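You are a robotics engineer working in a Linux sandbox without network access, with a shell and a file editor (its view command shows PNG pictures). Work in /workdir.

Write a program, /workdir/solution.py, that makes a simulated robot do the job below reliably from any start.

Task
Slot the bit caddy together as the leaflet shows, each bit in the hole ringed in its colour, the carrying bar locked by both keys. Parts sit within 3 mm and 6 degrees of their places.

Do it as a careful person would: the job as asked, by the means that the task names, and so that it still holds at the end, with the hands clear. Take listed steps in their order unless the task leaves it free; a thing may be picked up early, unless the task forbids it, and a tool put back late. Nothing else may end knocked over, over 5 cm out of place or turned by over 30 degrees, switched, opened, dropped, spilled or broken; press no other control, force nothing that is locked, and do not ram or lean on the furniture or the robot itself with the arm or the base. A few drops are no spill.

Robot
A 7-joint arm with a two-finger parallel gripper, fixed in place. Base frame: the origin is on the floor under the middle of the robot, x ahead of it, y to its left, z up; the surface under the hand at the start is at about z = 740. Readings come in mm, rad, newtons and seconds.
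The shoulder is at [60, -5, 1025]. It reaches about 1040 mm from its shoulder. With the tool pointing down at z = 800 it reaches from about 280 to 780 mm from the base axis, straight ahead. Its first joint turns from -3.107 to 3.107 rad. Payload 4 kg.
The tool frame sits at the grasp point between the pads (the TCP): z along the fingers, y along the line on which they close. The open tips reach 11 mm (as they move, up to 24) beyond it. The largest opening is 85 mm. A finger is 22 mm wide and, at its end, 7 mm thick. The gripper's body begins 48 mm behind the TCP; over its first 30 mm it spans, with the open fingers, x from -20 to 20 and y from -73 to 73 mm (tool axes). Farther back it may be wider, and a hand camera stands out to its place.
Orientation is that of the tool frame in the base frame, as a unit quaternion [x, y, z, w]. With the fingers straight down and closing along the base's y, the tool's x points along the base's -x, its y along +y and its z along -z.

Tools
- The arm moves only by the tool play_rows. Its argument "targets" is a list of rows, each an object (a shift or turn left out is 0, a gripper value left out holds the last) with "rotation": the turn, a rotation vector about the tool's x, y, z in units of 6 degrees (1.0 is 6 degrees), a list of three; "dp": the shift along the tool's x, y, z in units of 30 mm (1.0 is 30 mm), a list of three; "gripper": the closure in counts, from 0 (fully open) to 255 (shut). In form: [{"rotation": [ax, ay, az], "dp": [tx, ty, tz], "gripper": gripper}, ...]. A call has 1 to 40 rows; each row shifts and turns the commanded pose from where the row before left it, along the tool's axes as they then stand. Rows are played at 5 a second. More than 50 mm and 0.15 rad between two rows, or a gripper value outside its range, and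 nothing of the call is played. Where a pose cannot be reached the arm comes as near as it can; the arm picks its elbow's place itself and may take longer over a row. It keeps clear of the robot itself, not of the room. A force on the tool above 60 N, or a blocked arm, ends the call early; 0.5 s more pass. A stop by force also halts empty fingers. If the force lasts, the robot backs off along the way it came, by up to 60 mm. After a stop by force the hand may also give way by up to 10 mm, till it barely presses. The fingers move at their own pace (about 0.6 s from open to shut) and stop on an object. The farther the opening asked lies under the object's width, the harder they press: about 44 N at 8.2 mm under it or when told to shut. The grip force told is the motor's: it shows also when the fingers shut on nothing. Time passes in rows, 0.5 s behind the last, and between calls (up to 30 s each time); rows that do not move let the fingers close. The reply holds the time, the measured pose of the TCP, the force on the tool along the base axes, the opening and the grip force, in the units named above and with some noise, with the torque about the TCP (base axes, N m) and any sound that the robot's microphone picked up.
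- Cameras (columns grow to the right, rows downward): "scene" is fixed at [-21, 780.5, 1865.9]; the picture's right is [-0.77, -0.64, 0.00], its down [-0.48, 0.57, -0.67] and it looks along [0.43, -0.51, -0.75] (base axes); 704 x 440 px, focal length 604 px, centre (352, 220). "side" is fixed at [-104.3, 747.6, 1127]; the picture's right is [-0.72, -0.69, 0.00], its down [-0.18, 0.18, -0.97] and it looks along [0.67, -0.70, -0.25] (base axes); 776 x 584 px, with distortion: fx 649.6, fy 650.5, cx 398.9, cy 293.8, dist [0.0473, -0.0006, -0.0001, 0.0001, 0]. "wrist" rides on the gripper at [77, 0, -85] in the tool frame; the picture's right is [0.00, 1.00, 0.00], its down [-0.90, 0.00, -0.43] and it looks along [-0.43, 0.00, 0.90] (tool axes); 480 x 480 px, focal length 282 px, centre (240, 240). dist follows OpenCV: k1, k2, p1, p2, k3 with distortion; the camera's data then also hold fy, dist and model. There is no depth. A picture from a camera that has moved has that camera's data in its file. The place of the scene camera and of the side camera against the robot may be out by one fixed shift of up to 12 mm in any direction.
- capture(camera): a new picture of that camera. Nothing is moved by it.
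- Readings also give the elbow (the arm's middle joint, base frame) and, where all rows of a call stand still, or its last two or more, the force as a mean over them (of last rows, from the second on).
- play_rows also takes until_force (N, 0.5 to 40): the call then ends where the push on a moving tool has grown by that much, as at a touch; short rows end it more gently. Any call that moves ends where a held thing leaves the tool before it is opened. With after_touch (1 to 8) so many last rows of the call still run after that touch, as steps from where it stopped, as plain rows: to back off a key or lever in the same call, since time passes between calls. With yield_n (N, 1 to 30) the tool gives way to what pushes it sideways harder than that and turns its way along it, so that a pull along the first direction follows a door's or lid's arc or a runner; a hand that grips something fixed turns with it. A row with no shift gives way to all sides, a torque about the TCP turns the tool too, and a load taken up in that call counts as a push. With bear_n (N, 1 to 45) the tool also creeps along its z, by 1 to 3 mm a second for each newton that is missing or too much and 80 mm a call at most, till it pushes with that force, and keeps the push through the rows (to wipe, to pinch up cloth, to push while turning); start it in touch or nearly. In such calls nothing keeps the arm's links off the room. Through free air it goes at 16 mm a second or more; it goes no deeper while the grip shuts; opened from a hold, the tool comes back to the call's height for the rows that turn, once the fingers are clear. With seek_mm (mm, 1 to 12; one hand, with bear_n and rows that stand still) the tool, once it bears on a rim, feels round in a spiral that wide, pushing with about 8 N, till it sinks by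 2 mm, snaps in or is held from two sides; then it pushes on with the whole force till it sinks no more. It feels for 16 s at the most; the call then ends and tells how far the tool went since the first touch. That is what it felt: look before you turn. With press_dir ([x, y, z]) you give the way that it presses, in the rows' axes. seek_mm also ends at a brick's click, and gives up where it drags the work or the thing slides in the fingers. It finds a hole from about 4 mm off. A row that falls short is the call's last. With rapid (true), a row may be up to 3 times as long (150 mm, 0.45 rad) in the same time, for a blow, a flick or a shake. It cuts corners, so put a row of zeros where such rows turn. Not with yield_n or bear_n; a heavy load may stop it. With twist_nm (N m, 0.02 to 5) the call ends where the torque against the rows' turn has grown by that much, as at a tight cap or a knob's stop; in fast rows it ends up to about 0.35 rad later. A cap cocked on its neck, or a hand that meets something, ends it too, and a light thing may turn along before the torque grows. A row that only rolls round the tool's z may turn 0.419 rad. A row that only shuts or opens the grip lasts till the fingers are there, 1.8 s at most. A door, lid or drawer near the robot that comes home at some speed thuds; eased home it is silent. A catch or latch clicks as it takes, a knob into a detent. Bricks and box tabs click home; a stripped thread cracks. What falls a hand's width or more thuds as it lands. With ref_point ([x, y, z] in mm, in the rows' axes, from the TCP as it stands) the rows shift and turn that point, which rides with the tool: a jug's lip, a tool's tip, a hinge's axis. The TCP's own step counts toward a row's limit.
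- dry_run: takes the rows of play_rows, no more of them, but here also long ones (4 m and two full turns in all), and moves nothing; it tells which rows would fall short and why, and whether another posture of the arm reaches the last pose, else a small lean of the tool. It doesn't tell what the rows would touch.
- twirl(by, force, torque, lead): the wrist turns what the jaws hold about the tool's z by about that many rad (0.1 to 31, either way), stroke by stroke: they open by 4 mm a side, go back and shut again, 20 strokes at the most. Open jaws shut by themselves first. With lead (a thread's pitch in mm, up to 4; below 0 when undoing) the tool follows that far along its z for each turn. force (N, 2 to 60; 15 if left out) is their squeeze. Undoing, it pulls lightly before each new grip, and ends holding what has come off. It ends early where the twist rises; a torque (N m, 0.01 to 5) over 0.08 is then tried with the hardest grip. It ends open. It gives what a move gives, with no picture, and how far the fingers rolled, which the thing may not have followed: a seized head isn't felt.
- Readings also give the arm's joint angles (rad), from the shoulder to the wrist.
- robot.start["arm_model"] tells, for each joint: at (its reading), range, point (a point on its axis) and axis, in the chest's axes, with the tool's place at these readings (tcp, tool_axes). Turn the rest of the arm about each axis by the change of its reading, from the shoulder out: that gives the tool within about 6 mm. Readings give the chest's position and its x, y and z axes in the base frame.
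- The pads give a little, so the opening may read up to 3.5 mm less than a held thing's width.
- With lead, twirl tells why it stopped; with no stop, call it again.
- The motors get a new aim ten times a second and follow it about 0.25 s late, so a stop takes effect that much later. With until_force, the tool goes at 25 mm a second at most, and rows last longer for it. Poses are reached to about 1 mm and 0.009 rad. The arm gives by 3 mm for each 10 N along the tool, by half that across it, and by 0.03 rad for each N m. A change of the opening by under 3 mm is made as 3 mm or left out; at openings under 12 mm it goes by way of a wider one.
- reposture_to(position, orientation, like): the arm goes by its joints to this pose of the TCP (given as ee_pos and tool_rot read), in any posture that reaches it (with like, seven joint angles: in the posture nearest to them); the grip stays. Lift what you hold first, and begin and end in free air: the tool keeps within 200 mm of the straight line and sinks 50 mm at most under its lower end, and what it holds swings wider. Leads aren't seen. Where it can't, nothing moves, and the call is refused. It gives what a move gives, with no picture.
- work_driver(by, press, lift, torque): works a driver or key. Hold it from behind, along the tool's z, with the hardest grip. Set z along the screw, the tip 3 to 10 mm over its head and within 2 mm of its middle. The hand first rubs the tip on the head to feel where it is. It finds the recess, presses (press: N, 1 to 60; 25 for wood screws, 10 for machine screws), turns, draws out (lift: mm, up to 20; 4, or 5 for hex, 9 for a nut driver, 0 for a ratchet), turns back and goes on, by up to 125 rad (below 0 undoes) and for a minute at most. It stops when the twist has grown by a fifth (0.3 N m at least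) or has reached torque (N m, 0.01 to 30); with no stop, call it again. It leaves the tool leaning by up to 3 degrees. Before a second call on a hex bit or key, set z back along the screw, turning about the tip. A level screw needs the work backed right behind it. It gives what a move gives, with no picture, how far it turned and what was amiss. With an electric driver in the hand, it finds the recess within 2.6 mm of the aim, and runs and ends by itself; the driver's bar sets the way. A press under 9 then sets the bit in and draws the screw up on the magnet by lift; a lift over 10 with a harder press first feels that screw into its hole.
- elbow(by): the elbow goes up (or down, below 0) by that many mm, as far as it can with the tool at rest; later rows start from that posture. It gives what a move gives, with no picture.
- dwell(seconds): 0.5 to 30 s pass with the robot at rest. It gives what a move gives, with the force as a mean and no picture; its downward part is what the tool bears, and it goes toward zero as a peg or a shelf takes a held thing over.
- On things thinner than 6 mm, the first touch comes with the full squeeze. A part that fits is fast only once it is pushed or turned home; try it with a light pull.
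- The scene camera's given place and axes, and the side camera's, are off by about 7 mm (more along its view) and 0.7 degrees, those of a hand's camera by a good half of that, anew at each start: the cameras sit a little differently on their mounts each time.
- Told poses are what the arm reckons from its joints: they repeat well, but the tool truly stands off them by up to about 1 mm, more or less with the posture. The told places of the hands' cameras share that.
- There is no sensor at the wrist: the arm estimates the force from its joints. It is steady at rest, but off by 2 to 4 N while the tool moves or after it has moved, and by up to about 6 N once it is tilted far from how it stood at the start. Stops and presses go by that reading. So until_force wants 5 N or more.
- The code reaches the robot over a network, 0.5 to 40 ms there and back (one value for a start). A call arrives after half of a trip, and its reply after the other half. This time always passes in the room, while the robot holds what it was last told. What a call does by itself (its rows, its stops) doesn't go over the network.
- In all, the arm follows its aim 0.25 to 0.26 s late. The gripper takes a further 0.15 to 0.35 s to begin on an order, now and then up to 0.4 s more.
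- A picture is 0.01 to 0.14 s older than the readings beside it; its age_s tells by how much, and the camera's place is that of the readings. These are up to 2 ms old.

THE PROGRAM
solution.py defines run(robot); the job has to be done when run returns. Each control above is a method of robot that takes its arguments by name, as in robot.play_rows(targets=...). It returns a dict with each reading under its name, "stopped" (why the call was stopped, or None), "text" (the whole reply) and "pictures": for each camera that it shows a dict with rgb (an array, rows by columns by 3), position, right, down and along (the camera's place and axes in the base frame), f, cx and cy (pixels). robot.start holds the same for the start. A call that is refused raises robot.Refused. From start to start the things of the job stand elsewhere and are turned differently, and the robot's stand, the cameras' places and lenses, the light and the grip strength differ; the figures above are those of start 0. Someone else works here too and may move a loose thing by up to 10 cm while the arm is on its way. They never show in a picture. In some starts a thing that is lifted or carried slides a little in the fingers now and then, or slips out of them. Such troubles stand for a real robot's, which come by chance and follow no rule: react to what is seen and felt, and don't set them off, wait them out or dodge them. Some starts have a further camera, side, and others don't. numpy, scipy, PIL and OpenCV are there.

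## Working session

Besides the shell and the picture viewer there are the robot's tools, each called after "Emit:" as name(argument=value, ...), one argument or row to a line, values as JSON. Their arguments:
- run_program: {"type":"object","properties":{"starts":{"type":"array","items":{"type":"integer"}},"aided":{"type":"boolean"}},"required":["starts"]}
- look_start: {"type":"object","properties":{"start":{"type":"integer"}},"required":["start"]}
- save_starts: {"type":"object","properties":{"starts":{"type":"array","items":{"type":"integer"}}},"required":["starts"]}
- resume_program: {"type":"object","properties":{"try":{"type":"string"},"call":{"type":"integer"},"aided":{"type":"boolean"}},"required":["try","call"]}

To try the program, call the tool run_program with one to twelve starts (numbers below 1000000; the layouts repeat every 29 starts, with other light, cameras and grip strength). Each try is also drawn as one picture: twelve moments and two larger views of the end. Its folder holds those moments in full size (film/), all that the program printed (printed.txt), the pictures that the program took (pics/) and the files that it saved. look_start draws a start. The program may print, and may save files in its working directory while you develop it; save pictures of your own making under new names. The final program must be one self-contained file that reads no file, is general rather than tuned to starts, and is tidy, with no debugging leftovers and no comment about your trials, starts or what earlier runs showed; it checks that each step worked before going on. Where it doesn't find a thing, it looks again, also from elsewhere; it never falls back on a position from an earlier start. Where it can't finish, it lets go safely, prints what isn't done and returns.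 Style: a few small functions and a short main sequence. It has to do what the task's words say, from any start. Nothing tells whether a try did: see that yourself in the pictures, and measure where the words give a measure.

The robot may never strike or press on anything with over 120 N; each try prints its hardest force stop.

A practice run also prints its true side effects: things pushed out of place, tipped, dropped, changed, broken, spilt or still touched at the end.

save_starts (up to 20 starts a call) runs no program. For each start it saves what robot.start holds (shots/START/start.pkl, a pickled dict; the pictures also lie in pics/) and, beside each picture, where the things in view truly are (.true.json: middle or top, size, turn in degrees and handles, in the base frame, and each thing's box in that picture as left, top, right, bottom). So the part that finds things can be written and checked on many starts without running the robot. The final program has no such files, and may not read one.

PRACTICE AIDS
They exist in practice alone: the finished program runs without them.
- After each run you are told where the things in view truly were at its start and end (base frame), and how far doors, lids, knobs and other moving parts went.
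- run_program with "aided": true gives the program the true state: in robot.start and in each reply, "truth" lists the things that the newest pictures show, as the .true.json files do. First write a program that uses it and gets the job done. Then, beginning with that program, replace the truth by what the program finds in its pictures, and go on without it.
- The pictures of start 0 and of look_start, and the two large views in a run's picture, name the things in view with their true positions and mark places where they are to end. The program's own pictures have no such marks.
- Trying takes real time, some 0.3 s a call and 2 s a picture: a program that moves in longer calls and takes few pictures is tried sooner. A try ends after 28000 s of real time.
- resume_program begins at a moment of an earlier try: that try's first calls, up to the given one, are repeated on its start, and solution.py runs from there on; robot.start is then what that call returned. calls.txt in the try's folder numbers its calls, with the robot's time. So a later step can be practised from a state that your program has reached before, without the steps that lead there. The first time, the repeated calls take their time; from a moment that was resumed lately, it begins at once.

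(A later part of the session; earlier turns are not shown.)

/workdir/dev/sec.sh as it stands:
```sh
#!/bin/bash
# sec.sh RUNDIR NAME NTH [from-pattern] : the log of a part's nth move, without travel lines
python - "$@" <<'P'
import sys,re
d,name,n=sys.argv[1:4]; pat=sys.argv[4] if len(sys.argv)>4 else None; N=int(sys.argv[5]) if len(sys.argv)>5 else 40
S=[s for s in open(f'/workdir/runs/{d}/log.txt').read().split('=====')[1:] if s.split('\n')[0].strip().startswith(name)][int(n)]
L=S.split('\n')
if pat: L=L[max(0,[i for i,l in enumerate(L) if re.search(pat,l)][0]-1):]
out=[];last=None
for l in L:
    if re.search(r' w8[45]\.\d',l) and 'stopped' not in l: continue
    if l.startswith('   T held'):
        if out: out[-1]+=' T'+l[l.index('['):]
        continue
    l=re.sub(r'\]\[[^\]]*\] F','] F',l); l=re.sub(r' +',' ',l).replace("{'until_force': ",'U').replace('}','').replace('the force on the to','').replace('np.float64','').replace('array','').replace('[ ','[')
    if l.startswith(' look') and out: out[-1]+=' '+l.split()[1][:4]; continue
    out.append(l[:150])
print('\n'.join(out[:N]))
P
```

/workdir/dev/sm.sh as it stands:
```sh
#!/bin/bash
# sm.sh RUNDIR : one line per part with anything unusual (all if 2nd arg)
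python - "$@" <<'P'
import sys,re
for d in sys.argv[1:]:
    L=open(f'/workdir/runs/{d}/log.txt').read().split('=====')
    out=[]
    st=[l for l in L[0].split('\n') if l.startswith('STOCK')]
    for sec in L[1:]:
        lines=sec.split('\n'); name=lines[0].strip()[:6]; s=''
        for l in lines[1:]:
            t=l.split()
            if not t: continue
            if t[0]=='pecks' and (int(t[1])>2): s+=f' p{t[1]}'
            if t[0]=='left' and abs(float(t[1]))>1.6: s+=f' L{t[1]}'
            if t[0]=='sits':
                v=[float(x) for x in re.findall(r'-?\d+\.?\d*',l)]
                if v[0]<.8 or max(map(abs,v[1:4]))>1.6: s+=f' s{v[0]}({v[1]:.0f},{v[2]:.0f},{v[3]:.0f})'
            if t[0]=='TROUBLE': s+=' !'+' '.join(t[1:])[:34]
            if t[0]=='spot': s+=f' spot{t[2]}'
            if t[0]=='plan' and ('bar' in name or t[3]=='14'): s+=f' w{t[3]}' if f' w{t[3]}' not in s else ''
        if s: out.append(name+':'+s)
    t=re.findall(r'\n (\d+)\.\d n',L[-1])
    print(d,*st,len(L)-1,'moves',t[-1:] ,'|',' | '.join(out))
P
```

Emit:
run_program(
  starts=[351,355,358,364,365,366,367,368,369,370],
  aided=true,
)

```text
start 351: the program ran to its end; ended at 1480 s after 761 calls; force stops 0; side effects: none; picture: runs/020_start351/film.png
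truly, at the start (base frame, mm): gable end middle [95.0, 605.0, 826.0], turned 45.0 degrees; long side rail middle [265.0, 612.0, 772.0], turned -45.0 degrees; gable end middle [134.0, 566.0, 826.0], turned 45.0 degrees; long side rail middle [308.0, 654.0, 772.0], turned -45.0 degrees; tenoned rail middle [529.0, 437.0, 782.0], turned -45.0 degrees; cross divider middle [173.0, 527.0, 772.0], turned 45.0 degrees; cross divider middle [211.0, 489.0, 772.0], turned 45.0 degrees; cross divider middle [248.0, 452.0, 772.0], turned 45.0 degrees; white boring bit middle [678.0, 192.0, 795.0], turned -45.0 degrees; yellow boring bit middle [672.0, 98.0, 795.0], turned -45.0 degrees; orange boring bit middle [766.0, 104.0, 795.0], turned -45.0 degrees; red boring bit middle [585.0, 186.0, 795.0], turned -45.0 degrees; green boring bit middle [665.0, 55.0, 760.0], turned -137.0 degrees; blue boring bit middle [692.0, 277.0, 760.0], turned -88.0 degrees; purple boring bit middle [570.0, 131.0, 762.0], turned 41.0 degrees; black boring bit middle [776.0, 214.0, 757.0], turned -2.0 degrees
truly, at the end (base frame, mm): gable end middle [356.0, 423.0, 830.0], turned 45.0 degrees; long side rail middle [396.0, 304.0, 796.0], turned 135.0 degrees; gable end middle [515.0, 264.0, 830.0], turned 45.0 degrees; long side rail middle [475.0, 383.0, 796.0], turned 135.0 degrees; tenoned rail middle [435.0, 344.0, 786.0], turned -45.0 degrees; cross divider middle [396.0, 383.0, 796.0], turned 45.0 degrees; cross divider middle [475.0, 304.0, 796.0], turned 45.0 degrees; cross divider middle [435.0, 344.0, 796.0], turned 45.0 degrees; white boring bit middle [356.0, 383.0, 799.0], turned -104.0 degrees; yellow boring bit middle [396.0, 343.0, 799.0], turned -15.0 degrees; orange boring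 bit middle [436.0, 303.0, 799.0], turned -60.0 degrees; red boring bit middle [475.0, 264.0, 799.0], turned 45.0 degrees; green boring bit middle [396.0, 422.0, 799.0], turned -16.0 degrees; blue boring bit middle [435.0, 382.0, 799.0], turned 160.0 degrees; purple boring bit middle [475.0, 343.0, 799.0], turned 61.0 degrees; black boring bit middle [515.0, 303.0, 799.0], turned 71.0 degrees
Trying again: the fingers met something at the purple.
The side rail does not sit yet.
The caddy is complete.

start 355: the program ran to its end; ended at 1491 s after 833 calls; force stops 0; side effects: none; picture: runs/020_start355/film.png
truly, at the start (base frame, mm): gable end middle [569.0, -60.0, 826.0], turned -45.0 degrees; long side rail middle [576.0, -230.0, 772.0], turned -135.0 degrees; gable end middle [530.0, -99.0, 826.0], turned -45.0 degrees; long side rail middle [619.0, -272.0, 772.0], turned -135.0 degrees; tenoned rail middle [402.0, -494.0, 782.0], turned -135.0 degrees; cross divider middle [491.0, -138.0, 772.0], turned -45.0 degrees; cross divider middle [454.0, -175.0, 772.0], turned -45.0 degrees; cross divider middle [416.0, -213.0, 772.0], turned -45.0 degrees; white boring bit middle [156.0, -643.0, 795.0], turned -135.0 degrees; yellow boring bit middle [63.0, -637.0, 795.0], turned -135.0 degrees; orange boring bit middle [68.0, -730.0, 795.0], turned -135.0 degrees; red boring bit middle [150.0, -549.0, 795.0], turned -135.0 degrees; green boring bit middle [-2.0, -709.0, 760.0], turned -133.0 degrees; blue boring bit middle [200.0, -599.0, 795.0], turned -135.0 degrees; purple boring bit middle [67.0, -563.0, 762.0], turned -40.0 degrees; black boring bit middle [180.0, -730.0, 757.0], turned 5.0 degrees
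truly, at the end (base frame, mm): gable end middle [228.0, -479.0, 830.0], turned -45.0 degrees; long side rail middle [268.0, -360.0, 796.0], turned 45.0 degrees; gable end middle [387.0, -321.0, 830.0], turned -45.0 degrees; long side rail middle [347.0, -439.0, 796.0], turned 45.0 degrees; tenoned rail middle [308.0, -400.0, 786.0], turned -135.0 degrees; cross divider middle [308.0, -400.0, 796.0], turned -45.0 degrees; cross divider middle [348.0, -360.0, 796.0], turned -45.0 degrees; cross divider middle [268.0, -439.0, 796.0], turned -45.0 degrees; white boring bit middle [348.0, -321.0, 799.0], turned 180.0 degrees; yellow boring bit middle [308.0, -361.0, 799.0], turned -75.0 degrees; orange boring bit middle [268.0, -400.0, 799.0], turned -135.0 degrees; red boring bit middle [228.0, -439.0, 799.0], turned 15.0 degrees; green boring bit middle [386.0, -360.0, 799.0], turned -24.0 degrees; blue boring bit middle [347.0, -398.0, 800.0], turned -120.0 degrees; purple boring bit middle [308.0, -440.0, 799.0], turned 106.0 degrees; black boring bit middle [268.0, -479.0, 799.0], turned 160.0 degrees
Trying again: the black does not go in.
Trying again: the black does not go in.
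The caddy is complete.

start 358: the program ran to its end; ended at 1148 s after 638 calls; force stops 0; side effects: none; picture: runs/020_start358/film.png
truly, at the start (base frame, mm): gable end middle [495.0, 460.0, 826.0], turned 0.0 degrees; long side rail middle [620.0, 345.0, 772.0], turned -90.0 degrees; gable end middle [495.0, 405.0, 826.0], turned 0.0 degrees; long side rail middle [680.0, 345.0, 772.0], turned -90.0 degrees; tenoned rail middle [683.0, 35.0, 782.0], turned -90.0 degrees; cross divider middle [495.0, 350.0, 772.0], turned 0.0 degrees; cross divider middle [495.0, 297.0, 772.0], turned 0.0 degrees; cross divider middle [495.0, 244.0, 772.0], turned 0.0 degrees; white boring bit middle [615.0, -244.0, 795.0], turned -90.0 degrees; yellow boring bit middle [545.0, -306.0, 795.0], turned -90.0 degrees; orange boring bit middle [615.0, -368.0, 795.0], turned -90.0 degrees; red boring bit middle [545.0, -182.0, 795.0], turned -90.0 degrees; green boring bit middle [474.0, -409.0, 760.0], turned -82.0 degrees; blue boring bit middle [710.0, -213.0, 783.0], turned -27.0 degrees; purple boring bit middle [545.0, -244.0, 795.0], turned -90.0 degrees; black boring bit middle [615.0, -306.0, 795.0], turned -90.0 degrees
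truly, at the end (base frame, mm): gable end middle [550.0, -77.0, 830.0], turned 0.0 degrees; long side rail middle [494.0, 35.0, 796.0], turned -90.0 degrees; gable end middle [551.0, 147.0, 830.0], turned 0.0 degrees; long side rail middle [606.0, 36.0, 796.0], turned -90.0 degrees; tenoned rail middle [550.0, 36.0, 786.0], turned -90.0 degrees; cross divider middle [550.0, 92.0, 796.0], turned 0.0 degrees; cross divider middle [550.0, 36.0, 796.0], turned 0.0 degrees; cross divider middle [550.0, -20.0, 796.0], turned 0.0 degrees; white boring bit middle [523.0, 119.0, 799.0], turned -165.0 degrees; yellow boring bit middle [522.0, 64.0, 799.0], turned -45.0 degrees; orange boring bit middle [523.0, 7.0, 799.0], turned -45.0 degrees; red boring bit middle [522.0, -49.0, 799.0], turned 12.0 degrees; green boring bit middle [579.0, 119.0, 799.0], turned 27.0 degrees; blue boring bit middle [579.0, 64.0, 799.0], turned -32.0 degrees; purple boring bit middle [578.0, 7.0, 799.0], turned -45.0 degrees; black boring bit middle [579.0, -49.0, 799.0], turned 15.0 degrees
Trying again: the divider slipped.
Trying again: the divider slipped.
The caddy is complete.

start 364: the program ran to its end; ended at 1335 s after 693 calls; force stops 0; side effects: none; picture: runs/020_start364/film.png
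truly, at the start (base frame, mm): gable end middle [495.0, 460.0, 826.0], turned 0.0 degrees; long side rail middle [620.0, 345.0, 772.0], turned -90.0 degrees; gable end middle [495.0, 405.0, 826.0], turned 0.0 degrees; long side rail middle [680.0, 345.0, 772.0], turned -90.0 degrees; tenoned rail middle [683.0, 35.0, 782.0], turned -90.0 degrees; cross divider middle [495.0, 350.0, 772.0], turned 0.0 degrees; cross divider middle [495.0, 297.0, 772.0], turned 0.0 degrees; cross divider middle [495.0, 244.0, 772.0], turned 0.0 degrees; white boring bit middle [615.0, -244.0, 795.0], turned -90.0 degrees; yellow boring bit middle [545.0, -306.0, 795.0], turned -90.0 degrees; orange boring bit middle [615.0, -368.0, 795.0], turned -90.0 degrees; red boring bit middle [545.0, -182.0, 795.0], turned -90.0 degrees; green boring bit middle [545.0, -408.0, 760.0], turned 77.0 degrees; blue boring bit middle [691.0, -182.0, 759.0], turned -90.0 degrees; purple boring bit middle [545.0, -244.0, 795.0], turned -90.0 degrees; black boring bit middle [707.0, -374.0, 757.0], turned -69.0 degrees
truly, at the end (base frame, mm): gable end middle [551.0, -77.0, 830.0], turned 0.0 degrees; long side rail middle [606.0, 35.0, 796.0], turned -90.0 degrees; gable end middle [550.0, 147.0, 830.0], turned 0.0 degrees; long side rail middle [495.0, 35.0, 796.0], turned -90.0 degrees; tenoned rail middle [550.0, 35.0, 786.0], turned -90.0 degrees; cross divider middle [551.0, 91.0, 796.0], turned 0.0 degrees; cross divider middle [551.0, 35.0, 796.0], turned 0.0 degrees; cross divider middle [550.0, -21.0, 796.0], turned 0.0 degrees; white boring bit middle [522.0, 119.0, 799.0], turned -165.0 degrees; yellow boring bit middle [523.0, 63.0, 799.0], turned -75.0 degrees; orange boring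 bit middle [522.0, 7.0, 799.0], turned -75.0 degrees; red boring bit middle [522.0, -49.0, 799.0], turned 0.0 degrees; green boring bit middle [578.0, 119.0, 799.0], turned 29.0 degrees; blue boring bit middle [578.0, 63.0, 799.0], turned 46.0 degrees; purple boring bit middle [579.0, 7.0, 799.0], turned -30.0 degrees; black boring bit middle [579.0, -49.0, 799.0], turned 85.0 degrees
The caddy is complete.

start 365: the program ran to its end; ended at 1651 s after 823 calls; force stops 0; side effects: none; picture: runs/020_start365/film.png
truly, at the start (base frame, mm): gable end middle [131.0, 569.0, 826.0], turned 45.0 degrees; long side rail middle [301.0, 576.0, 772.0], turned -45.0 degrees; gable end middle [170.0, 530.0, 826.0], turned 45.0 degrees; long side rail middle [343.0, 619.0, 772.0], turned -45.0 degrees; tenoned rail middle [564.0, 402.0, 782.0], turned -45.0 degrees; cross divider middle [209.0, 491.0, 772.0], turned 45.0 degrees; cross divider middle [246.0, 454.0, 772.0], turned 45.0 degrees; cross divider middle [284.0, 416.0, 772.0], turned 45.0 degrees; white boring bit middle [713.0, 156.0, 795.0], turned -45.0 degrees; yellow boring bit middle [708.0, 63.0, 795.0], turned -45.0 degrees; orange boring bit middle [801.0, 69.0, 795.0], turned -45.0 degrees; red boring bit middle [620.0, 151.0, 795.0], turned -45.0 degrees; green boring bit middle [765.0, -29.0, 758.0], turned -122.0 degrees; blue boring bit middle [733.0, 229.0, 761.0], turned 62.0 degrees; purple boring bit middle [656.0, 68.0, 762.0], turned -130.0 degrees; black boring bit middle [824.0, 174.0, 757.0], turned 12.0 degrees
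truly, at the end (base frame, mm): gable end middle [549.0, 229.0, 830.0], turned 45.0 degrees; long side rail middle [431.0, 268.0, 796.0], turned 135.0 degrees; gable end middle [391.0, 387.0, 830.0], turned 45.0 degrees; long side rail middle [510.0, 347.0, 796.0], turned 135.0 degrees; tenoned rail middle [470.0, 308.0, 786.0], turned -45.0 degrees; cross divider middle [430.0, 347.0, 796.0], turned 45.0 degrees; cross divider middle [510.0, 268.0, 796.0], turned 45.0 degrees; cross divider middle [470.0, 308.0, 796.0], turned 45.0 degrees; white boring bit middle [391.0, 347.0, 799.0], turned -105.0 degrees; yellow boring bit middle [431.0, 308.0, 799.0], turned 0.0 degrees; orange boring bit middle [470.0, 268.0, 799.0], turned -60.0 degrees; red boring bit middle [510.0, 229.0, 799.0], turned 45.0 degrees; green boring bit middle [431.0, 387.0, 799.0], turned 152.0 degrees; blue boring bit middle [471.0, 347.0, 799.0], turned 49.0 degrees; purple boring bit middle [510.0, 308.0, 799.0], turned 74.0 degrees; black boring bit middle [549.0, 268.0, 799.0], turned 27.0 degrees
Trying again: the fingers missed the green.
Trying again: the side rail slipped.
Trying again: the arm was stopped on its way.
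The caddy is complete.

start 366: the program ran to its end; ended at 1087 s after 614 calls; force stops 0; side effects: none; picture: runs/020_start366/film.png
truly, at the start (base frame, mm): gable end middle [495.0, 510.0, 826.0], turned 0.0 degrees; long side rail middle [620.0, 395.0, 772.0], turned -90.0 degrees; gable end middle [495.0, 455.0, 826.0], turned 0.0 degrees; long side rail middle [680.0, 395.0, 772.0], turned -90.0 degrees; tenoned rail middle [683.0, 85.0, 782.0], turned -90.0 degrees; cross divider middle [495.0, 400.0, 772.0], turned 0.0 degrees; cross divider middle [495.0, 347.0, 772.0], turned 0.0 degrees; cross divider middle [495.0, 294.0, 772.0], turned 0.0 degrees; white boring bit middle [615.0, -194.0, 795.0], turned -90.0 degrees; yellow boring bit middle [545.0, -256.0, 795.0], turned -90.0 degrees; orange boring bit middle [615.0, -318.0, 795.0], turned -90.0 degrees; red boring bit middle [545.0, -132.0, 795.0], turned -90.0 degrees; green boring bit middle [475.0, -361.0, 760.0], turned 102.0 degrees; blue boring bit middle [666.0, -145.0, 761.0], turned 7.0 degrees; purple boring bit middle [545.0, -194.0, 795.0], turned -90.0 degrees; black boring bit middle [640.0, -248.0, 795.0], turned -78.0 degrees
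truly, at the end (base frame, mm): gable end middle [550.0, -27.0, 830.0], turned 0.0 degrees; long side rail middle [494.0, 85.0, 796.0], turned -90.0 degrees; gable end middle [550.0, 197.0, 830.0], turned 0.0 degrees; long side rail middle [606.0, 85.0, 796.0], turned -90.0 degrees; tenoned rail middle [550.0, 85.0, 786.0], turned -90.0 degrees; cross divider middle [550.0, 85.0, 796.0], turned 0.0 degrees; cross divider middle [550.0, 29.0, 796.0], turned 0.0 degrees; cross divider middle [550.0, 142.0, 796.0], turned 0.0 degrees; white boring bit middle [523.0, 169.0, 799.0], turned -165.0 degrees; yellow boring bit middle [523.0, 113.0, 799.0], turned -75.0 degrees; orange boring bit middle [523.0, 57.0, 799.0], turned -45.0 degrees; red boring bit middle [522.0, 1.0, 799.0], turned 0.0 degrees; green boring bit middle [579.0, 169.0, 799.0], turned 82.0 degrees; blue boring bit middle [578.0, 114.0, 799.0], turned 43.0 degrees; purple boring bit middle [579.0, 57.0, 799.0], turned -45.0 degrees; black boring bit middle [579.0, 1.0, 799.0], turned 12.0 degrees
The caddy is complete.

start 367: the program ran to its end; ended at 1404 s after 745 calls; force stops 0; side effects: none; picture: runs/020_start367/film.png
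truly, at the start (base frame, mm): gable end middle [495.0, 410.0, 826.0], turned 0.0 degrees; long side rail middle [620.0, 295.0, 772.0], turned -90.0 degrees; gable end middle [495.0, 355.0, 826.0], turned 0.0 degrees; long side rail middle [680.0, 295.0, 772.0], turned -90.0 degrees; tenoned rail middle [683.0, -15.0, 782.0], turned -90.0 degrees; cross divider middle [495.0, 300.0, 772.0], turned 0.0 degrees; cross divider middle [495.0, 247.0, 772.0], turned 0.0 degrees; cross divider middle [495.0, 194.0, 772.0], turned 0.0 degrees; white boring bit middle [615.0, -294.0, 795.0], turned -90.0 degrees; yellow boring bit middle [545.0, -356.0, 795.0], turned -90.0 degrees; orange boring bit middle [617.0, -416.0, 796.0], turned -93.0 degrees; red boring bit middle [545.0, -232.0, 795.0], turned -90.0 degrees; green boring bit middle [591.0, -463.0, 768.0], turned -117.0 degrees; blue boring bit middle [676.0, -213.0, 761.0], turned 13.0 degrees; purple boring bit middle [513.0, -312.0, 762.0], turned -173.0 degrees; black boring bit middle [669.0, -327.0, 764.0], turned 35.0 degrees
truly, at the end (base frame, mm): gable end middle [551.0, 97.0, 830.0], turned 0.0 degrees; long side rail middle [495.0, -14.0, 796.0], turned 90.0 degrees; gable end middle [551.0, -127.0, 830.0], turned 0.0 degrees; long side rail middle [607.0, -14.0, 796.0], turned 90.0 degrees; tenoned rail middle [550.0, -14.0, 786.0], turned -90.0 degrees; cross divider middle [551.0, 41.0, 796.0], turned 0.0 degrees; cross divider middle [551.0, -71.0, 796.0], turned 0.0 degrees; cross divider middle [551.0, -15.0, 796.0], turned 0.0 degrees; white boring bit middle [523.0, 69.0, 799.0], turned -165.0 degrees; yellow boring bit middle [523.0, 14.0, 799.0], turned -60.0 degrees; orange boring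 bit middle [522.0, -43.0, 799.0], turned -153.0 degrees; red boring bit middle [523.0, -99.0, 799.0], turned 0.0 degrees; green boring bit middle [579.0, 70.0, 799.0], turned 146.0 degrees; blue boring bit middle [578.0, 13.0, 799.0], turned 31.0 degrees; purple boring bit middle [579.0, -43.0, 799.0], turned 153.0 degrees; black boring bit middle [579.0, -99.0, 799.0], turned 139.0 degrees
The caddy is complete.

start 368: the program ran to its end; ended at 1285 s after 655 calls; force stops 0; side effects: none; picture: runs/020_start368/film.png
truly, at the start (base frame, mm): gable end middle [445.0, 360.0, 826.0], turned 0.0 degrees; long side rail middle [570.0, 245.0, 772.0], turned -90.0 degrees; gable end middle [445.0, 305.0, 826.0], turned 0.0 degrees; long side rail middle [630.0, 245.0, 772.0], turned -90.0 degrees; tenoned rail middle [633.0, -65.0, 782.0], turned -90.0 degrees; cross divider middle [445.0, 250.0, 772.0], turned 0.0 degrees; cross divider middle [445.0, 197.0, 772.0], turned 0.0 degrees; cross divider middle [445.0, 144.0, 772.0], turned 0.0 degrees; white boring bit middle [565.0, -344.0, 795.0], turned -90.0 degrees; yellow boring bit middle [495.0, -406.0, 795.0], turned -90.0 degrees; orange boring bit middle [565.0, -468.0, 795.0], turned -90.0 degrees; red boring bit middle [495.0, -282.0, 795.0], turned -90.0 degrees; green boring bit middle [551.0, -569.0, 748.0], turned -64.0 degrees; blue boring bit middle [628.0, -252.0, 761.0], turned -125.0 degrees; purple boring bit middle [446.0, -335.0, 762.0], turned -164.0 degrees; black boring bit middle [635.0, -416.0, 762.0], turned -54.0 degrees
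truly, at the end (base frame, mm): gable end middle [501.0, -177.0, 830.0], turned 0.0 degrees; long side rail middle [557.0, -65.0, 796.0], turned 90.0 degrees; gable end middle [501.0, 47.0, 830.0], turned 0.0 degrees; long side rail middle [445.0, -65.0, 796.0], turned 90.0 degrees; tenoned rail middle [500.0, -65.0, 786.0], turned -90.0 degrees; cross divider middle [501.0, -65.0, 796.0], turned 0.0 degrees; cross divider middle [500.0, -121.0, 796.0], turned 0.0 degrees; cross divider middle [501.0, -9.0, 796.0], turned 0.0 degrees; white boring bit middle [473.0, 19.0, 799.0], turned -150.0 degrees; yellow boring bit middle [473.0, -37.0, 799.0], turned -60.0 degrees; orange boring bit middle [473.0, -93.0, 799.0], turned -45.0 degrees; red boring bit middle [473.0, -149.0, 799.0], turned 60.0 degrees; green boring bit middle [529.0, 19.0, 799.0], turned 49.0 degrees; blue boring bit middle [528.0, -37.0, 799.0], turned 47.0 degrees; purple boring bit middle [529.0, -93.0, 799.0], turned 126.0 degrees; black boring bit middle [529.0, -149.0, 799.0], turned -136.0 degrees
The caddy is complete.

start 369: the program ran to its end; ended at 1565 s after 821 calls; force stops 0; side effects: none; picture: runs/020_start369/film.png
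truly, at the start (base frame, mm): gable end middle [545.0, 460.0, 826.0], turned 0.0 degrees; long side rail middle [670.0, 345.0, 772.0], turned -90.0 degrees; gable end middle [545.0, 405.0, 826.0], turned 0.0 degrees; long side rail middle [730.0, 345.0, 772.0], turned -90.0 degrees; tenoned rail middle [733.0, 35.0, 782.0], turned -90.0 degrees; cross divider middle [545.0, 350.0, 772.0], turned 0.0 degrees; cross divider middle [545.0, 297.0, 772.0], turned 0.0 degrees; cross divider middle [545.0, 244.0, 772.0], turned 0.0 degrees; white boring bit middle [665.0, -244.0, 795.0], turned -90.0 degrees; yellow boring bit middle [595.0, -306.0, 795.0], turned -90.0 degrees; orange boring bit middle [665.0, -368.0, 795.0], turned -90.0 degrees; red boring bit middle [595.0, -182.0, 795.0], turned -90.0 degrees; green boring bit middle [567.0, -414.0, 758.0], turned -149.0 degrees; blue boring bit middle [678.0, -93.0, 779.0], turned 20.0 degrees; purple boring bit middle [569.0, -231.0, 778.0], turned 143.0 degrees; black boring bit middle [665.0, -306.0, 795.0], turned -90.0 degrees
truly, at the end (base frame, mm): gable end middle [601.0, 147.0, 830.0], turned 0.0 degrees; long side rail middle [657.0, 35.0, 796.0], turned -90.0 degrees; gable end middle [600.0, -77.0, 830.0], turned 0.0 degrees; long side rail middle [545.0, 35.0, 796.0], turned -90.0 degrees; tenoned rail middle [601.0, 35.0, 786.0], turned -90.0 degrees; cross divider middle [601.0, 35.0, 796.0], turned 180.0 degrees; cross divider middle [601.0, -21.0, 796.0], turned 0.0 degrees; cross divider middle [601.0, 91.0, 796.0], turned 0.0 degrees; white boring bit middle [573.0, 119.0, 799.0], turned -150.0 degrees; yellow boring bit middle [573.0, 63.0, 799.0], turned -75.0 degrees; orange boring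 bit middle [573.0, 7.0, 799.0], turned -15.0 degrees; red boring bit middle [573.0, -49.0, 799.0], turned 0.0 degrees; green boring bit middle [629.0, 119.0, 799.0], turned 94.0 degrees; blue boring bit middle [628.0, 63.0, 799.0], turned -146.0 degrees; purple boring bit middle [629.0, 7.0, 799.0], turned 64.0 degrees; black boring bit middle [629.0, -49.0, 799.0], turned -30.0 degrees
Trying again: the gable slipped.
Trying again: the tenoned rail slipped.
Trying again: the arm was stopped on its way.
Trying again: the bar slipped.
The caddy is complete.

start 370: the program ran to its end; ended at 1645 s after 871 calls; force stops 0; side effects: none; picture: runs/020_start370/film.png
truly, at the start (base frame, mm): gable end middle [495.0, 510.0, 826.0], turned 0.0 degrees; long side rail middle [620.0, 395.0, 772.0], turned -90.0 degrees; gable end middle [495.0, 455.0, 826.0], turned 0.0 degrees; long side rail middle [680.0, 395.0, 772.0], turned -90.0 degrees; tenoned rail middle [683.0, 85.0, 782.0], turned -90.0 degrees; cross divider middle [495.0, 400.0, 772.0], turned 0.0 degrees; cross divider middle [495.0, 347.0, 772.0], turned 0.0 degrees; cross divider middle [495.0, 294.0, 772.0], turned 0.0 degrees; white boring bit middle [615.0, -194.0, 795.0], turned -90.0 degrees; yellow boring bit middle [545.0, -256.0, 795.0], turned -90.0 degrees; orange boring bit middle [615.0, -318.0, 795.0], turned -90.0 degrees; red boring bit middle [545.0, -132.0, 795.0], turned -90.0 degrees; green boring bit middle [531.0, -458.0, 748.0], turned -121.0 degrees; blue boring bit middle [682.0, -150.0, 761.0], turned -19.0 degrees; purple boring bit middle [545.0, -194.0, 795.0], turned -90.0 degrees; black boring bit middle [731.0, -274.0, 756.0], turned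 -142.0 degrees
truly, at the end (base frame, mm): gable end middle [550.0, -26.0, 830.0], turned 0.0 degrees; long side rail middle [494.0, 86.0, 796.0], turned -90.0 degrees; gable end middle [550.0, 198.0, 830.0], turned 0.0 degrees; long side rail middle [606.0, 86.0, 796.0], turned -90.0 degrees; tenoned rail middle [550.0, 86.0, 786.0], turned -90.0 degrees; cross divider middle [550.0, 142.0, 796.0], turned 0.0 degrees; cross divider middle [550.0, 30.0, 796.0], turned 0.0 degrees; cross divider middle [550.0, 86.0, 796.0], turned 0.0 degrees; white boring bit middle [522.0, 169.0, 799.0], turned -165.0 degrees; yellow boring bit middle [522.0, 114.0, 799.0], turned -45.0 degrees; orange boring bit middle [523.0, 57.0, 799.0], turned -60.0 degrees; red boring bit middle [522.0, 1.0, 799.0], turned 0.0 degrees; green boring bit middle [578.0, 169.0, 799.0], turned -123.0 degrees; blue boring bit middle [578.0, 114.0, 799.0], turned 150.0 degrees; purple boring bit middle [578.0, 58.0, 799.0], turned -90.0 degrees; black boring bit middle [579.0, 1.0, 799.0], turned -32.0 degrees
Trying again: the gable does not go in.
Trying again: the gable does not go in.
Trying again: the gable does not go in.
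The caddy is complete.
```

```bash
cd /workdir; dev/sm.sh $(cd runs; ls -d 020_*); ls runs/020_start370 | grep -v pkl; ls runs/020_start370/film; python -c "
import cv2; print(cv2.imread('runs/020_start370/film.png').shape)"
```

```text
020_start351 STOCK [] 28 moves ['1480'] | purple: !the fingers met something at the p spot0.78 | green: w14 | black: w14 L-1.8 s0.82(-2,-0,0) | black: p3 | side r: L11.1 s0.89(1,1,10) | bar: w20 | bar: w20
020_start355 STOCK [] 26 moves ['1490'] | purple: p13 | black: !the black does not go in s0.84(-0,-3,-1) | black: !the black does not go in | black: s0.96(2,1,0) | gable: s0.82(0,0,-3) | blue: s0.79(-2,1,1) | bar: w20 | bar: w20 s0.79(1,-0,-1)
020_start358 STOCK [] 23 moves ['1148'] | green: p8 | divide: !the divider slipped s1.0(-2,-0,1) | divide: !the divider slipped spot0.9 | bar: w20 | bar: w20
020_start364 STOCK [] 25 moves ['1335'] | blue: s0.91(1,-1,-2) | green: w14 s0.8(3,-3,-0) spot0.7 | black: L-1.9 s0.87(2,1,-0) | gable: p5 | side r: s0.92(2,1,-3) | bar: w20 | bar: w20 s0.89(-2,-0,-1) | key: s0.94(-1,2,-3)
020_start365 STOCK [] 31 moves ['1651'] | purple: w14 s0.28(-1,-2,-2) spot0.75 | blue: s0.91(2,-0,-0) | green: w14 !the fingers missed the green spot0.68 | green: w14 s0.77(3,-4,0) spot0.76 | black: s0.88(2,1,-0) | side r: !the side rail slipped | divide: !the arm was stopped on its way spot0.96 | bar: w20 | bar: w20
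020_start366 STOCK [] 22 moves ['1087'] | gable: s0.84(1,-0,-2) | tenone: p3 | bar: w20 | bar: w20 L-1.7
020_start367 STOCK [] 26 moves ['1403'] | black: s0.87(2,-0,0) | black: p16 s0.82(-3,0,-1) | purple: w14 s0.62(10,-1,0) spot0.76 | purple: p5 | bar: w20 | bar: w20
020_start368 STOCK [] 24 moves ['1284'] | blue: s0.86(2,1,0) | side r: s0.9(0,-0,-3) | bar: w20 | bar: w20
020_start369 STOCK [] 30 moves ['1565'] | blue: s0.81(1,0,-2) | gable: !the gable slipped s0.93(-2,-0,-1) | gable: p5 L3.4 | tenone: !the tenoned rail slipped | side r: L4.5 | divide: !the arm was stopped on its way spot0.97 | bar: w20 !the bar slipped spot0.97 | bar: w20 | bar: w20 s0.94(2,-1,-1)
020_start370 STOCK [] 27 moves ['1644'] | blue: p3 | green: s0.78(1,2,-0) | gable: !the gable does not go in L8.6 s0.76(-2,0,6) spot0.82 | gable: !the gable does not go in L8.2 | gable: !the gable does not go in p10 s0.74(-1,1,4) spot0.82 | gable: s0.84(2,-0,-0) | tenone: L2.9 | bar: w20 L2.0 | bar: w20 s0.82(-4,-1,-0)
calls.txt
film
film.png
log.txt
pics
printed.txt
solution.py
00_0s.png
01_38s.png
02_72s.png
03_156s.png
04_257s.png
05_384s.png
06_555s.png
07_765s.png
08_1048s.png
09_1227s.png
10_1438s.png
11_1645s.png
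(1000, 1280, 3)
```

```bash
cd /workdir; python -c "
import cv2; im=cv2.imread('runs/020_start370/film.png'); cv2.imwrite('/tmp/a.png',im[560:])"; dev/sec.sh 020_start370 gable 0 'measured' 60
```

```text
 look v045_gable
 measured gable 0.86 0.85 [-55. 424.96 -24.37] [0. 0. 1.]
 plan 0.7 w 9 [-4.25 0. 126.03] [0.17 0. -0.98] src [-59. 425. 102. -0. -10. -0. 50.] dst [-4. -112. 106. 0. -10. 0. -3.] 20
 378.7 n2 [-72.9 465.1 176.5] e[-0.2 0. 0.4] F[0. 1. 1.] w20.4 
 380.5 n6 [-66.3 424.9 146.6] e[0.4 -0.1 0.6] F[1. 1. 2.] w20.4  v046
 measured gable 0.82 0.92 [-55.04 425.03 -24.39] [0. 0. 1.]
 384.1 n12 [-59.5 425.1 101.3] e[-0.2 0. -0.3] F[0. 1. 2.] w20.4 U8 
 385.6 n2 [-59.6 425.2 101.1] e[-0.3 0.1 -0.5] F[-0. 1. 2.] w8.8 
 387.1 n5 [-59.5 424.5 133.3] e[-0.2 -0.6 -0.3] F[0. 0. 0.] w8.8  T[-4.   0.1 51. ] 0 v047 T[-4.   0.1 51. ] 0
 in hand 0.63 [-0.25 0.27 0.05 -0.19 -0.23 0.26] False
 395.5 n32 [-4.8 -111.8 160.7] e[0. 0.2 0.2] F[1. -1. -1.] w8.8 q[0.5 0.5 0.8 1.8 -0.5 0.9 0.5]  T[-5.4  0.1 55.2] 1
 397.5 n7 [-4.4 -111.8 146.2] e[0.4 0.2 0.7] F[1. -0. 0.] w8.8 U15  T[-5.8  0.1 55.6] 1 v048 T[-5.8  0.1 55.6] 1
 host 1.0 [0.49 0.33 0.53]
 in hand 0.68 [0.94 0.38 -1.77 0.03 -0.57 0.04] False
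 399.1 n2 [-4. -111.2 146.9] e[0.3 0.1 0.7] F[1. -0. 0.] w8.8  T[-6.2 -0.3 55.3] 1
 402.8 n17 [-2.3 -111. 127.7] e[2. 0.3 11.7] F[1. -0. 0.] w8.8 U12 stopped in row 15:   T[-6.8 -0.3 55. ] 4 v049 T[-6.8 -0.3 55. ] 4
 host 1.0 [0.67 0.19 0.34]
 in hand 0.55 [0.97 0.08 -1.86 0.1 -0.08 -0.14] True
 404.2 n2 [-3.7 -110.2 130.8] e[0.5 1.1 0.1] F[1. -0. -1.] w8.8  T[-6.5  0.7 55.1] 4
 406.2 n9 [-2.2 -111.5 127.1] e[2. -0.2 11.3] F[-0. 0. 1.] w8.8 U12 stopped in row 8: o  T[-8.8  0.3 55. ] 6
 407.1 n2 [-3.2 -110.9 129.9] e[1. 0.4 -0.2] F[-0. 0. -0.] w8.8  T[-8.  -0.1 55. ] 6
 409.2 n9 [-2.4 -111.3 126.7] e[1.8 0. 10.9] F[-0. 1. 1.] w8.8 U12 stopped in row 7: o  T[-9.8  0.5 54.4] 7
 410.1 n2 [-3.9 -111.6 129.4] e[0.3 -0.3 -0.3] F[0. 2. 1.] w8.8  T[-9.2  0.3 54.2] 7
 412.1 n8 [-2.8 -111.3 126.4] e[1.4 0. 10.6] F[-0. 0. 2.] w8.8 U12 stopped in row 7: o  T[-10.5   0.5  55. ] 9
 413.0 n2 [-4. -111.1 129.2] e[0.2 0.2 -0.2] F[-0. -1. 1.] w8.8  T[-9.9 -0.3 53.9] 9
 415.1 n8 [-0.6 -111.8 125.4] e[3.6 -0.5 9.6] F[0. 0. 2.] w8.8 U12 stopped in row 7: o  T[-11.6   0.2  53.8] 12 v050 T[-11.6   0.2  53.8] 12
 host 1.0 [0.52 0.07 0.37]
 in hand 0.54 [-0.45 0.47 0.44 -0. 0.21 -0.05] True
 416.5 n2 [-1.1 -111.3 128.4] e[3.2 -0.7 -0.5] F[1. -0. 1.] w8.8  T[-12.2   0.5  53.7] 11
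 418.5 n8 [-0.2 -111.4 124.9] e[4.1 -0.8 9. ] F[0. 0. 3.] w8.8 U12 stopped in row 7: o  T[-12.    0.5  53.2] 13
 419.4 n2 [-1.9 -110.9 129.2] e[2.4 -0.3 0.3] F[0. -1. 0.] w8.8  T[-12.6  -0.1  54.4] 13
 421.3 n8 [-1.9 -111.2 125.5] e[2.4 -0.6 9.6] F[1. -0. 1.] w8.8 U12 stopped in row 7: o  T[-12.3   0.7  53.8] 13
 422.2 n2 [-3.2 -111.6 128.8] e[1.7 -0.6 -0.1] F[1. -0. -0.] w8.8  T[-12.9   0.4  54. ] 13
 424.1 n8 [-2.9 -111.6 125.6] e[2. -0.6 9.7] F[1. 0. 1.] w8.8 U12 stopped in row 7: o  T[-12.1   0.4  53.9] 13
 425.0 n2 [-2.7 -111. 129. ] e[1.6 -0.4 0.1] F[1. -1. -0.] w8.8  T[-12.4  -0.1  54.3] 13
 426.9 n8 [-3.2 -111.2 125.6] e[1.1 -0.6 9.7] F[0. -1. 2.] w8.8 U12 stopped in row 7: o  T[-12.8  -0.3  53.8] 13
 427.8 n2 [-4.4 -111.2 128.5] e[0.5 -0.2 -0.4] F[0. -1. -0.] w8.8  T[-12.6  -0.2  53.7] 13
 429.6 n8 [-3.2 -111.4 125.8] e[1.7 -0.4 9.9] F[0. -0. 1.] w8.8 U12 stopped in row 6: o  T[-13.    0.5  54. ] 14
 430.6 n2 [-3.4 -110.7 128.9] e[0.9 -0.1 0. ] F[-0. -1. 0.] w8.8  T[-12.7   0.1  54.1] 14
 432.3 n8 [-3.9 -111. 126.1] e[0.4 -0.4 10.2] F[-0. -1. 2.] w8.8 U12 stopped in row 6: o  T[-13.2  -0.1  54.2] 14
 433.3 n2 [-4.6 -111.1 128.5] e[0.3 0.1 -0.6] F[0. -0. 0.] w8.8  T[-12.5  -0.2  53.7] 14
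 435.1 n8 [-4.2 -111.1 125.8] e[0.7 0.1 9.9] F[0. 0. 2.] w8.8 U12 stopped in row 6: o  T[-12.9  -0.2  54. ] 14 v051 T[-12.9  -0.2  54. ] 14
 host 0.99 [0.56 0.46 0.2 ]
 in hand 0.55 [0.8 -0.07 -0.09 -0.01 -0.1 -0. ] True
 437.3 n6 [-4.8 -111.7 145.5] e[0. 0.3 0. ] F[0. -0. -0.] w8.8  T[-13.3   0.3  53.6] 14
TROUBLE the gable does not go in
 444.9 n32 [-57.9 426.4 150.8] e[1.7 0.5 -0.3] F[1. 1. 1.] w8.8 q[1.2 0.9 0.7 0.9 -0.4 1.3 -0.7]  T[-13.4  -0.   53.9] 14
 446.8 n7 [-58.8 426.2 135.8] e[0.8 0.3 -0.3] F[1. 1. 0.] w8.8 U15  T[-12.5  -0.2  54. ] 14 v052 T[-12.5  -0.2  54. ] 14
 host 0.91 [0.07 0.12 -0.08]
 in hand 0.52 [0.44 0.02 -0.71 -0.19 -0.3 0.37] False
 448.4 n2 [-58.8 426.1 135.5] e[0.7 0. -0.3] F[1. 1. 0.] w8.8  T[-12.3  -0.3  53.8] 14
 452.2 n16 [-59.3 426. 109.7] e[0.2 -0.1 3.7] F[-0. 1. 6.] w8.8 U12  T[-13.   -0.4  53.9] 14
 pecks 1
 453.5 n4 [-59.5 426.5 109.6] e[0. 0.4 12.6] F[-1. -0. 17.] w8.8 U12  T[-12.8   0.2  53.8] 14
 left 8.6
 454.7 n25 [-59.6 426.4 109.5] e[-0.1 0.3 73.5] F[0. 1. 2.] w8.8 U7 stopped in row 3: o  T[-12.2  -0.   52.8] 14
 456.1 n2 [-59.6 426.3 109.2] e[-0.1 0.2 3.2] F[1. 1. 1.] w20.4 
 T NEW gable end [-82. 425. 50.] 0.0 0
 457.4 n4 [-67.3 426.5 153.5] e[0.1 0.4 3.2] F[1. -0. 1.] w20.4  v053
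 sits 0.76 [-1.72 0.04 5.86 -0.11 -5.74 -0.18]
```

View /tmp/a.png

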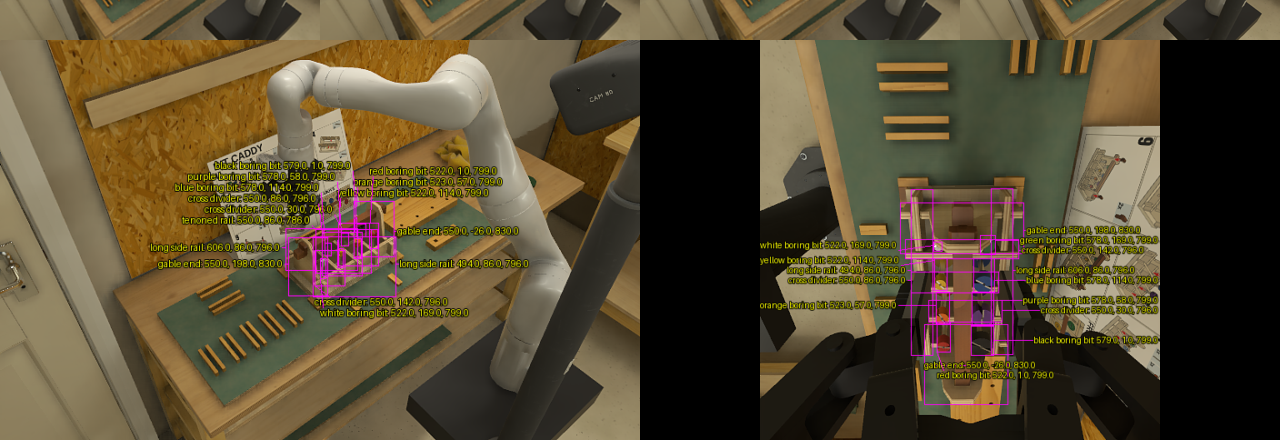

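```bash
cd /workdir; dev/sec.sh 020_start370 gable 1 'T held' 22; echo; dev/sec.sh 020_start370 gable 2 'T held' 22;  echo; dev/sec.sh 020_start370 gable 3 'T held' 14; grep -h calibration runs/020_start370/log.txt; grep -o 'grasp_force[^,]*' runs/020_start370/calls.txt | head -3; sed -n 100,103p runs/020_start370/calls.txt | cut -c1-250
```

```text
 516.1 n5 [-82.1 425.1 133.3] e[0.1 -0. 0.5] F[-0. -0. -0.] w9.2  T[ 0.7 -0.1 50.9] 0 v062 T[ 0.7 -0.1 50.9] 0
 in hand 0.71 [0.26 0.3 -0.42 -0.07 -0.3 -0.16] False
 524.5 n33 [-0.2 -112.5 160.1] e[0.4 -0.5 0.7] F[0. 0. 0.] w8.8 q[0.3 0.6 0.6 1.5 -0.4 1.1 0.4]  T[-0.5 -0.  55.7] 1
 526.4 n7 [0.1 -112.1 145.3] e[0.7 -0.1 0.9] F[0. 1. 0.] w8.8 U15  T[ 0.2  0.4 55.9] 1 v063 T[ 0.2  0.4 55.9] 1
 host 1.0 [0.17 0.45 0.55]
 in hand 0.64 [-0.52 0.15 -5.96 -0.01 -0.42 -0.07] False
 528.0 n2 [0.2 -111.9 146.1] e[0.6 -0.5 0.8] F[0. 1. -0.] w8.8  T[ 0.1  0.6 55.7] 1
 531.4 n17 [1.3 -111.8 129. ] e[1.7 -0.4 14. ] F[1. 1. 2.] w8.8 U12 stopped in row 14:   T[-0.6 -0.  56.6] 3 v064 T[-0.6 -0.  56.6] 3
 host 1.0 [0.5 0.31 0.28]
 in hand 0.69 [-0.49 0.12 1.63 0.08 -0.4 -0.1 ] True
 532.8 n2 [0.8 -111.9 133.7] e[1.1 -0.5 0. ] F[1. 0. 1.] w8.8  T[-1.2 -0.1 56.3] 3
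 535.0 n11 [1.4 -111.9 128.5] e[1.7 -0.5 13.8] F[1. 0. 0.] w8.8 U12 stopped in row 8: o  T[-2.   0.1 56.1] 4
 536.0 n2 [1. -111.6 132.7] e[1.1 -0.4 -1. ] F[2. 0. 0.] w8.8  T[-1.6  0.4 56.3] 4
 538.2 n11 [1.9 -112.1 127.3] e[2. -0.9 12.6] F[2. 0. 1.] w8.8 U12 stopped in row 8: o  T[-2.6 -0.1 55.9] 5
 539.1 n2 [-0. -111.9 133.4] e[0.3 -0.5 -0.3] F[2. -0. -0.] w8.8  T[-2.6  0.1 56. ] 5
 541.3 n11 [0.8 -111.4 127.3] e[1.1 0. 12.6] F[2. -1. 1.] w8.8 U12 stopped in row 8: o  T[-3.3  0.5 55.9] 6
 542.2 n2 [0.2 -111.7 133.7] e[0.5 -0.3 0. ] F[2. -1. -1.] w8.8  T[-2.8  0.3 55.3] 6
 544.5 n11 [1.1 -111.6 126.9] e[1.4 -0.2 12.2] F[2. 0. 1.] w8.8 U12 stopped in row 9: o  T[-3.9  0.1 55.5] 7 v065 T[-3.9  0.1 55.5] 7
 host 1.0 [0.41 0.28 0.22]
 in hand 0.58 [0.21 0.13 -0.01 0.08 -0.68 -0.2 ] True
 545.9 n2 [-0.1 -111.3 133.6] e[0.3 -0.6 -0. ] F[1. 1. 0.] w8.8  T[-3.7  0.4 55.2] 7
 548.3 n11 [1. -110.8 126.4] e[1.4 -0.1 11.7] F[1. -0. 1.] w8.8 U12 stopped in row 9: o  T[-4.8 -0.1 55. ] 8

 611.8 n5 [-91.6 427.8 133. ] e[0.1 0.5 0.4] F[-0. 0. 0.] w9.2  T[-33.1   0.2  41.9] 0 v073 T[-33.1   0.2  41.9] 0
 in hand 0.45 [0.57 0.07 -32.36 -0.01 -0.3 -0.19] False
 620.2 n33 [-4.6 -111.8 162.2] e[-0.5 0.2 0.1] F[-1. 1. 2.] w9.2 q[0.5 0.4 0.7 1.9 -0.5 0.7 0.5]  T[-32.8  -0.1  42.7] 2
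 622.1 n7 [-3.7 -111.4 147.1] e[0.4 0.6 0. ] F[0. 1. 2.] w9.2 U15  T[-32.6   0.3  42.6] 2 v074 T[-32.6   0.3  42.6] 2
 host 1.0 [0.31 0.33 0.38]
 in hand 0.4 [0.29 0.86 -13.43 0.02 -0.11 -0.08] False
 623.7 n2 [-3.7 -111.4 147.1] e[0. 0.3 -0. ] F[-0. 1. 2.] w9.2  T[-32.6   0.3  42.6] 2
 627.6 n16 [-1.7 -111.6 123.7] e[2. 0.1 6.3] F[-1. 1. 3.] w8.8 U12 stopped in row 16:   T[-33.3   0.4  42.1] 3 v075 T[-33.3   0.4  42.1] 3
 host 1.0 [0.58 0.54 0.5 ]
 in hand 0.4 [-0.08 0.74 3.87 0. 0.01 -0.12] True
 629.0 n2 [-1.6 -111.7 130.3] e[1.9 -0.3 -0.3] F[0. 1. 1.] w8.8  T[-33.3   0.2  41.6] 3
 631.1 n8 [-0.7 -111.4 123.4] e[2.8 0. 5.8] F[0. 2. 11.] w8.8 U12  T[-33.1   0.6  41.9] 3
 632.3 n3 [-1.7 -111.4 130.7] e[1.8 0. 0.1] F[0. 1. 1.] w8.8  T[-33.1   0.6  41.1] 3
 634.4 n8 [-1.7 -111.5 123.3] e[1.8 -0.1 5.7] F[-0. 1. 12.] w8.8 U12  T[-33.1   0.5  41.8] 3
 635.6 n3 [-3.2 -111.4 130.6] e[0.3 0. 0. ] F[0. 0. 0.] w8.8  T[-33.8   0.6  41.8] 3
 637.7 n8 [-1.8 -111.4 123.4] e[1.7 0. 5.8] F[-1. 1. 10.] w9.2 U12  T[-33.1   0.6  41.8] 3
 638.8 n3 [-2.6 -111.9 130.5] e[0.9 -0.5 -0.1] F[-0. 0. 0.] w9.2  T[-33.4   0.1  41.8] 3
 641.1 n8 [-2.2 -111.6 123.4] e[1.3 -0.2 5.8] F[-1. 0. 2.] w9.2 U12 stopped in row 8: o  T[-33.6   0.4  41.7] 3 v076 T[-33.6   0.4  41.7] 3
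 host 1.0 [0.62 0.37 0.58]
 in hand 0.45 [0.76 0.79 4.26 0.01 -0.15 -0.15] True
 642.5 n2 [-1.8 -112.1 129.9] e[1.2 -0.1 -0.7] F[-0. 1. 0.] w9.2  T[-32.9  -0.   41.4] 3
 644.6 n8 [-0.7 -112.4 123. ] e[2.3 -0.4 5.4] F[-1. 1. 10.] w8.8 U12  T[-33.9  -0.2  41.2] 3

 775.3 n5 [-55.3 370.2 132.6] e[-0.3 0.1 0.2] F[0. -0. -0.] w8.8  T[ 0.7 -0.  50.2] 0 v090 T[ 0.7 -0.  50.2] 0
 in hand 0.67 [0.41 0.35 -0.18 -0.03 -0.17 -0.09] False
 780.0 n15 [-1.4 111.5 159.9] e[-0.8 -0.5 -0.1] F[1. -0. -0.] w8.8 q[0.6 0.6 0.4 1.4 -0.3 1.2 -0.2]  T[ 0.8  0.4 50.5] 0
 782.0 n7 [-1. 111.6 144.8] e[-0.4 -0.4 -0.2] F[2. -1. -1.] w8.8 U15  T[ 0.4  0.5 50.4] 0 v091 T[ 0.4  0.5 50.4] 0
 host 1.0 [0.45 0.2 0.67]
 in hand 0.73 [-0.11 0.21 -0.04 0.04 0.06 -0.04] False
 783.6 n2 [-0.1 112.5 144.5] e[0. 0.1 -0.3] F[2. -1. -1.] w8.8  T[ 0.5  0.4 51.1] 0
 787.3 n16 [-0.5 112.4 115.8] e[-0.4 -0. 0.1] F[1. 0. -0.] w8.8 U12  T[ 0.9  0.3 50.4] 0
 pecks 1
 789.1 n6 [-0.3 112.8 105.4] e[-0.2 0.4 3.7] F[0. 0. 6.] w8.8 U12  T[ 0.7  0.6 51. ] 0
 left -0.3
 790.8 n2 [-0.4 112.8 105.4] e[-0.3 0.4 3.7] F[2. 1. 0.] w20.4 
 T NEW gable end [1. 112. 54.] 0.0 0
 792.2 n4 [-1.1 112.2 147. ] e[-0.7 -0.2 0.3] F[1. 0. 0.] w20.4  v092
calibration 0.9995296331138288 0 [-2.51 -1.37 -0.95  0.03  0.07  0.26] [ 1.39  0.82  0.    0.    0.   -0.01] [ 0.40099024 -0.74002557  0.77391322]
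calibration 0.9995296331138288 -0.4167807552994489 [-2.51 -1.54 -0.57  0.02  0.07  0.26] [ 1.43  0.82 -0.42  0.    0.   -0.01] [ 0.40099024 -0.74002557  0.77391322]
100 263.3 s capture
101 265.3 s play_rows
102 265.3 s capture
103 267.3 s play_rows
```

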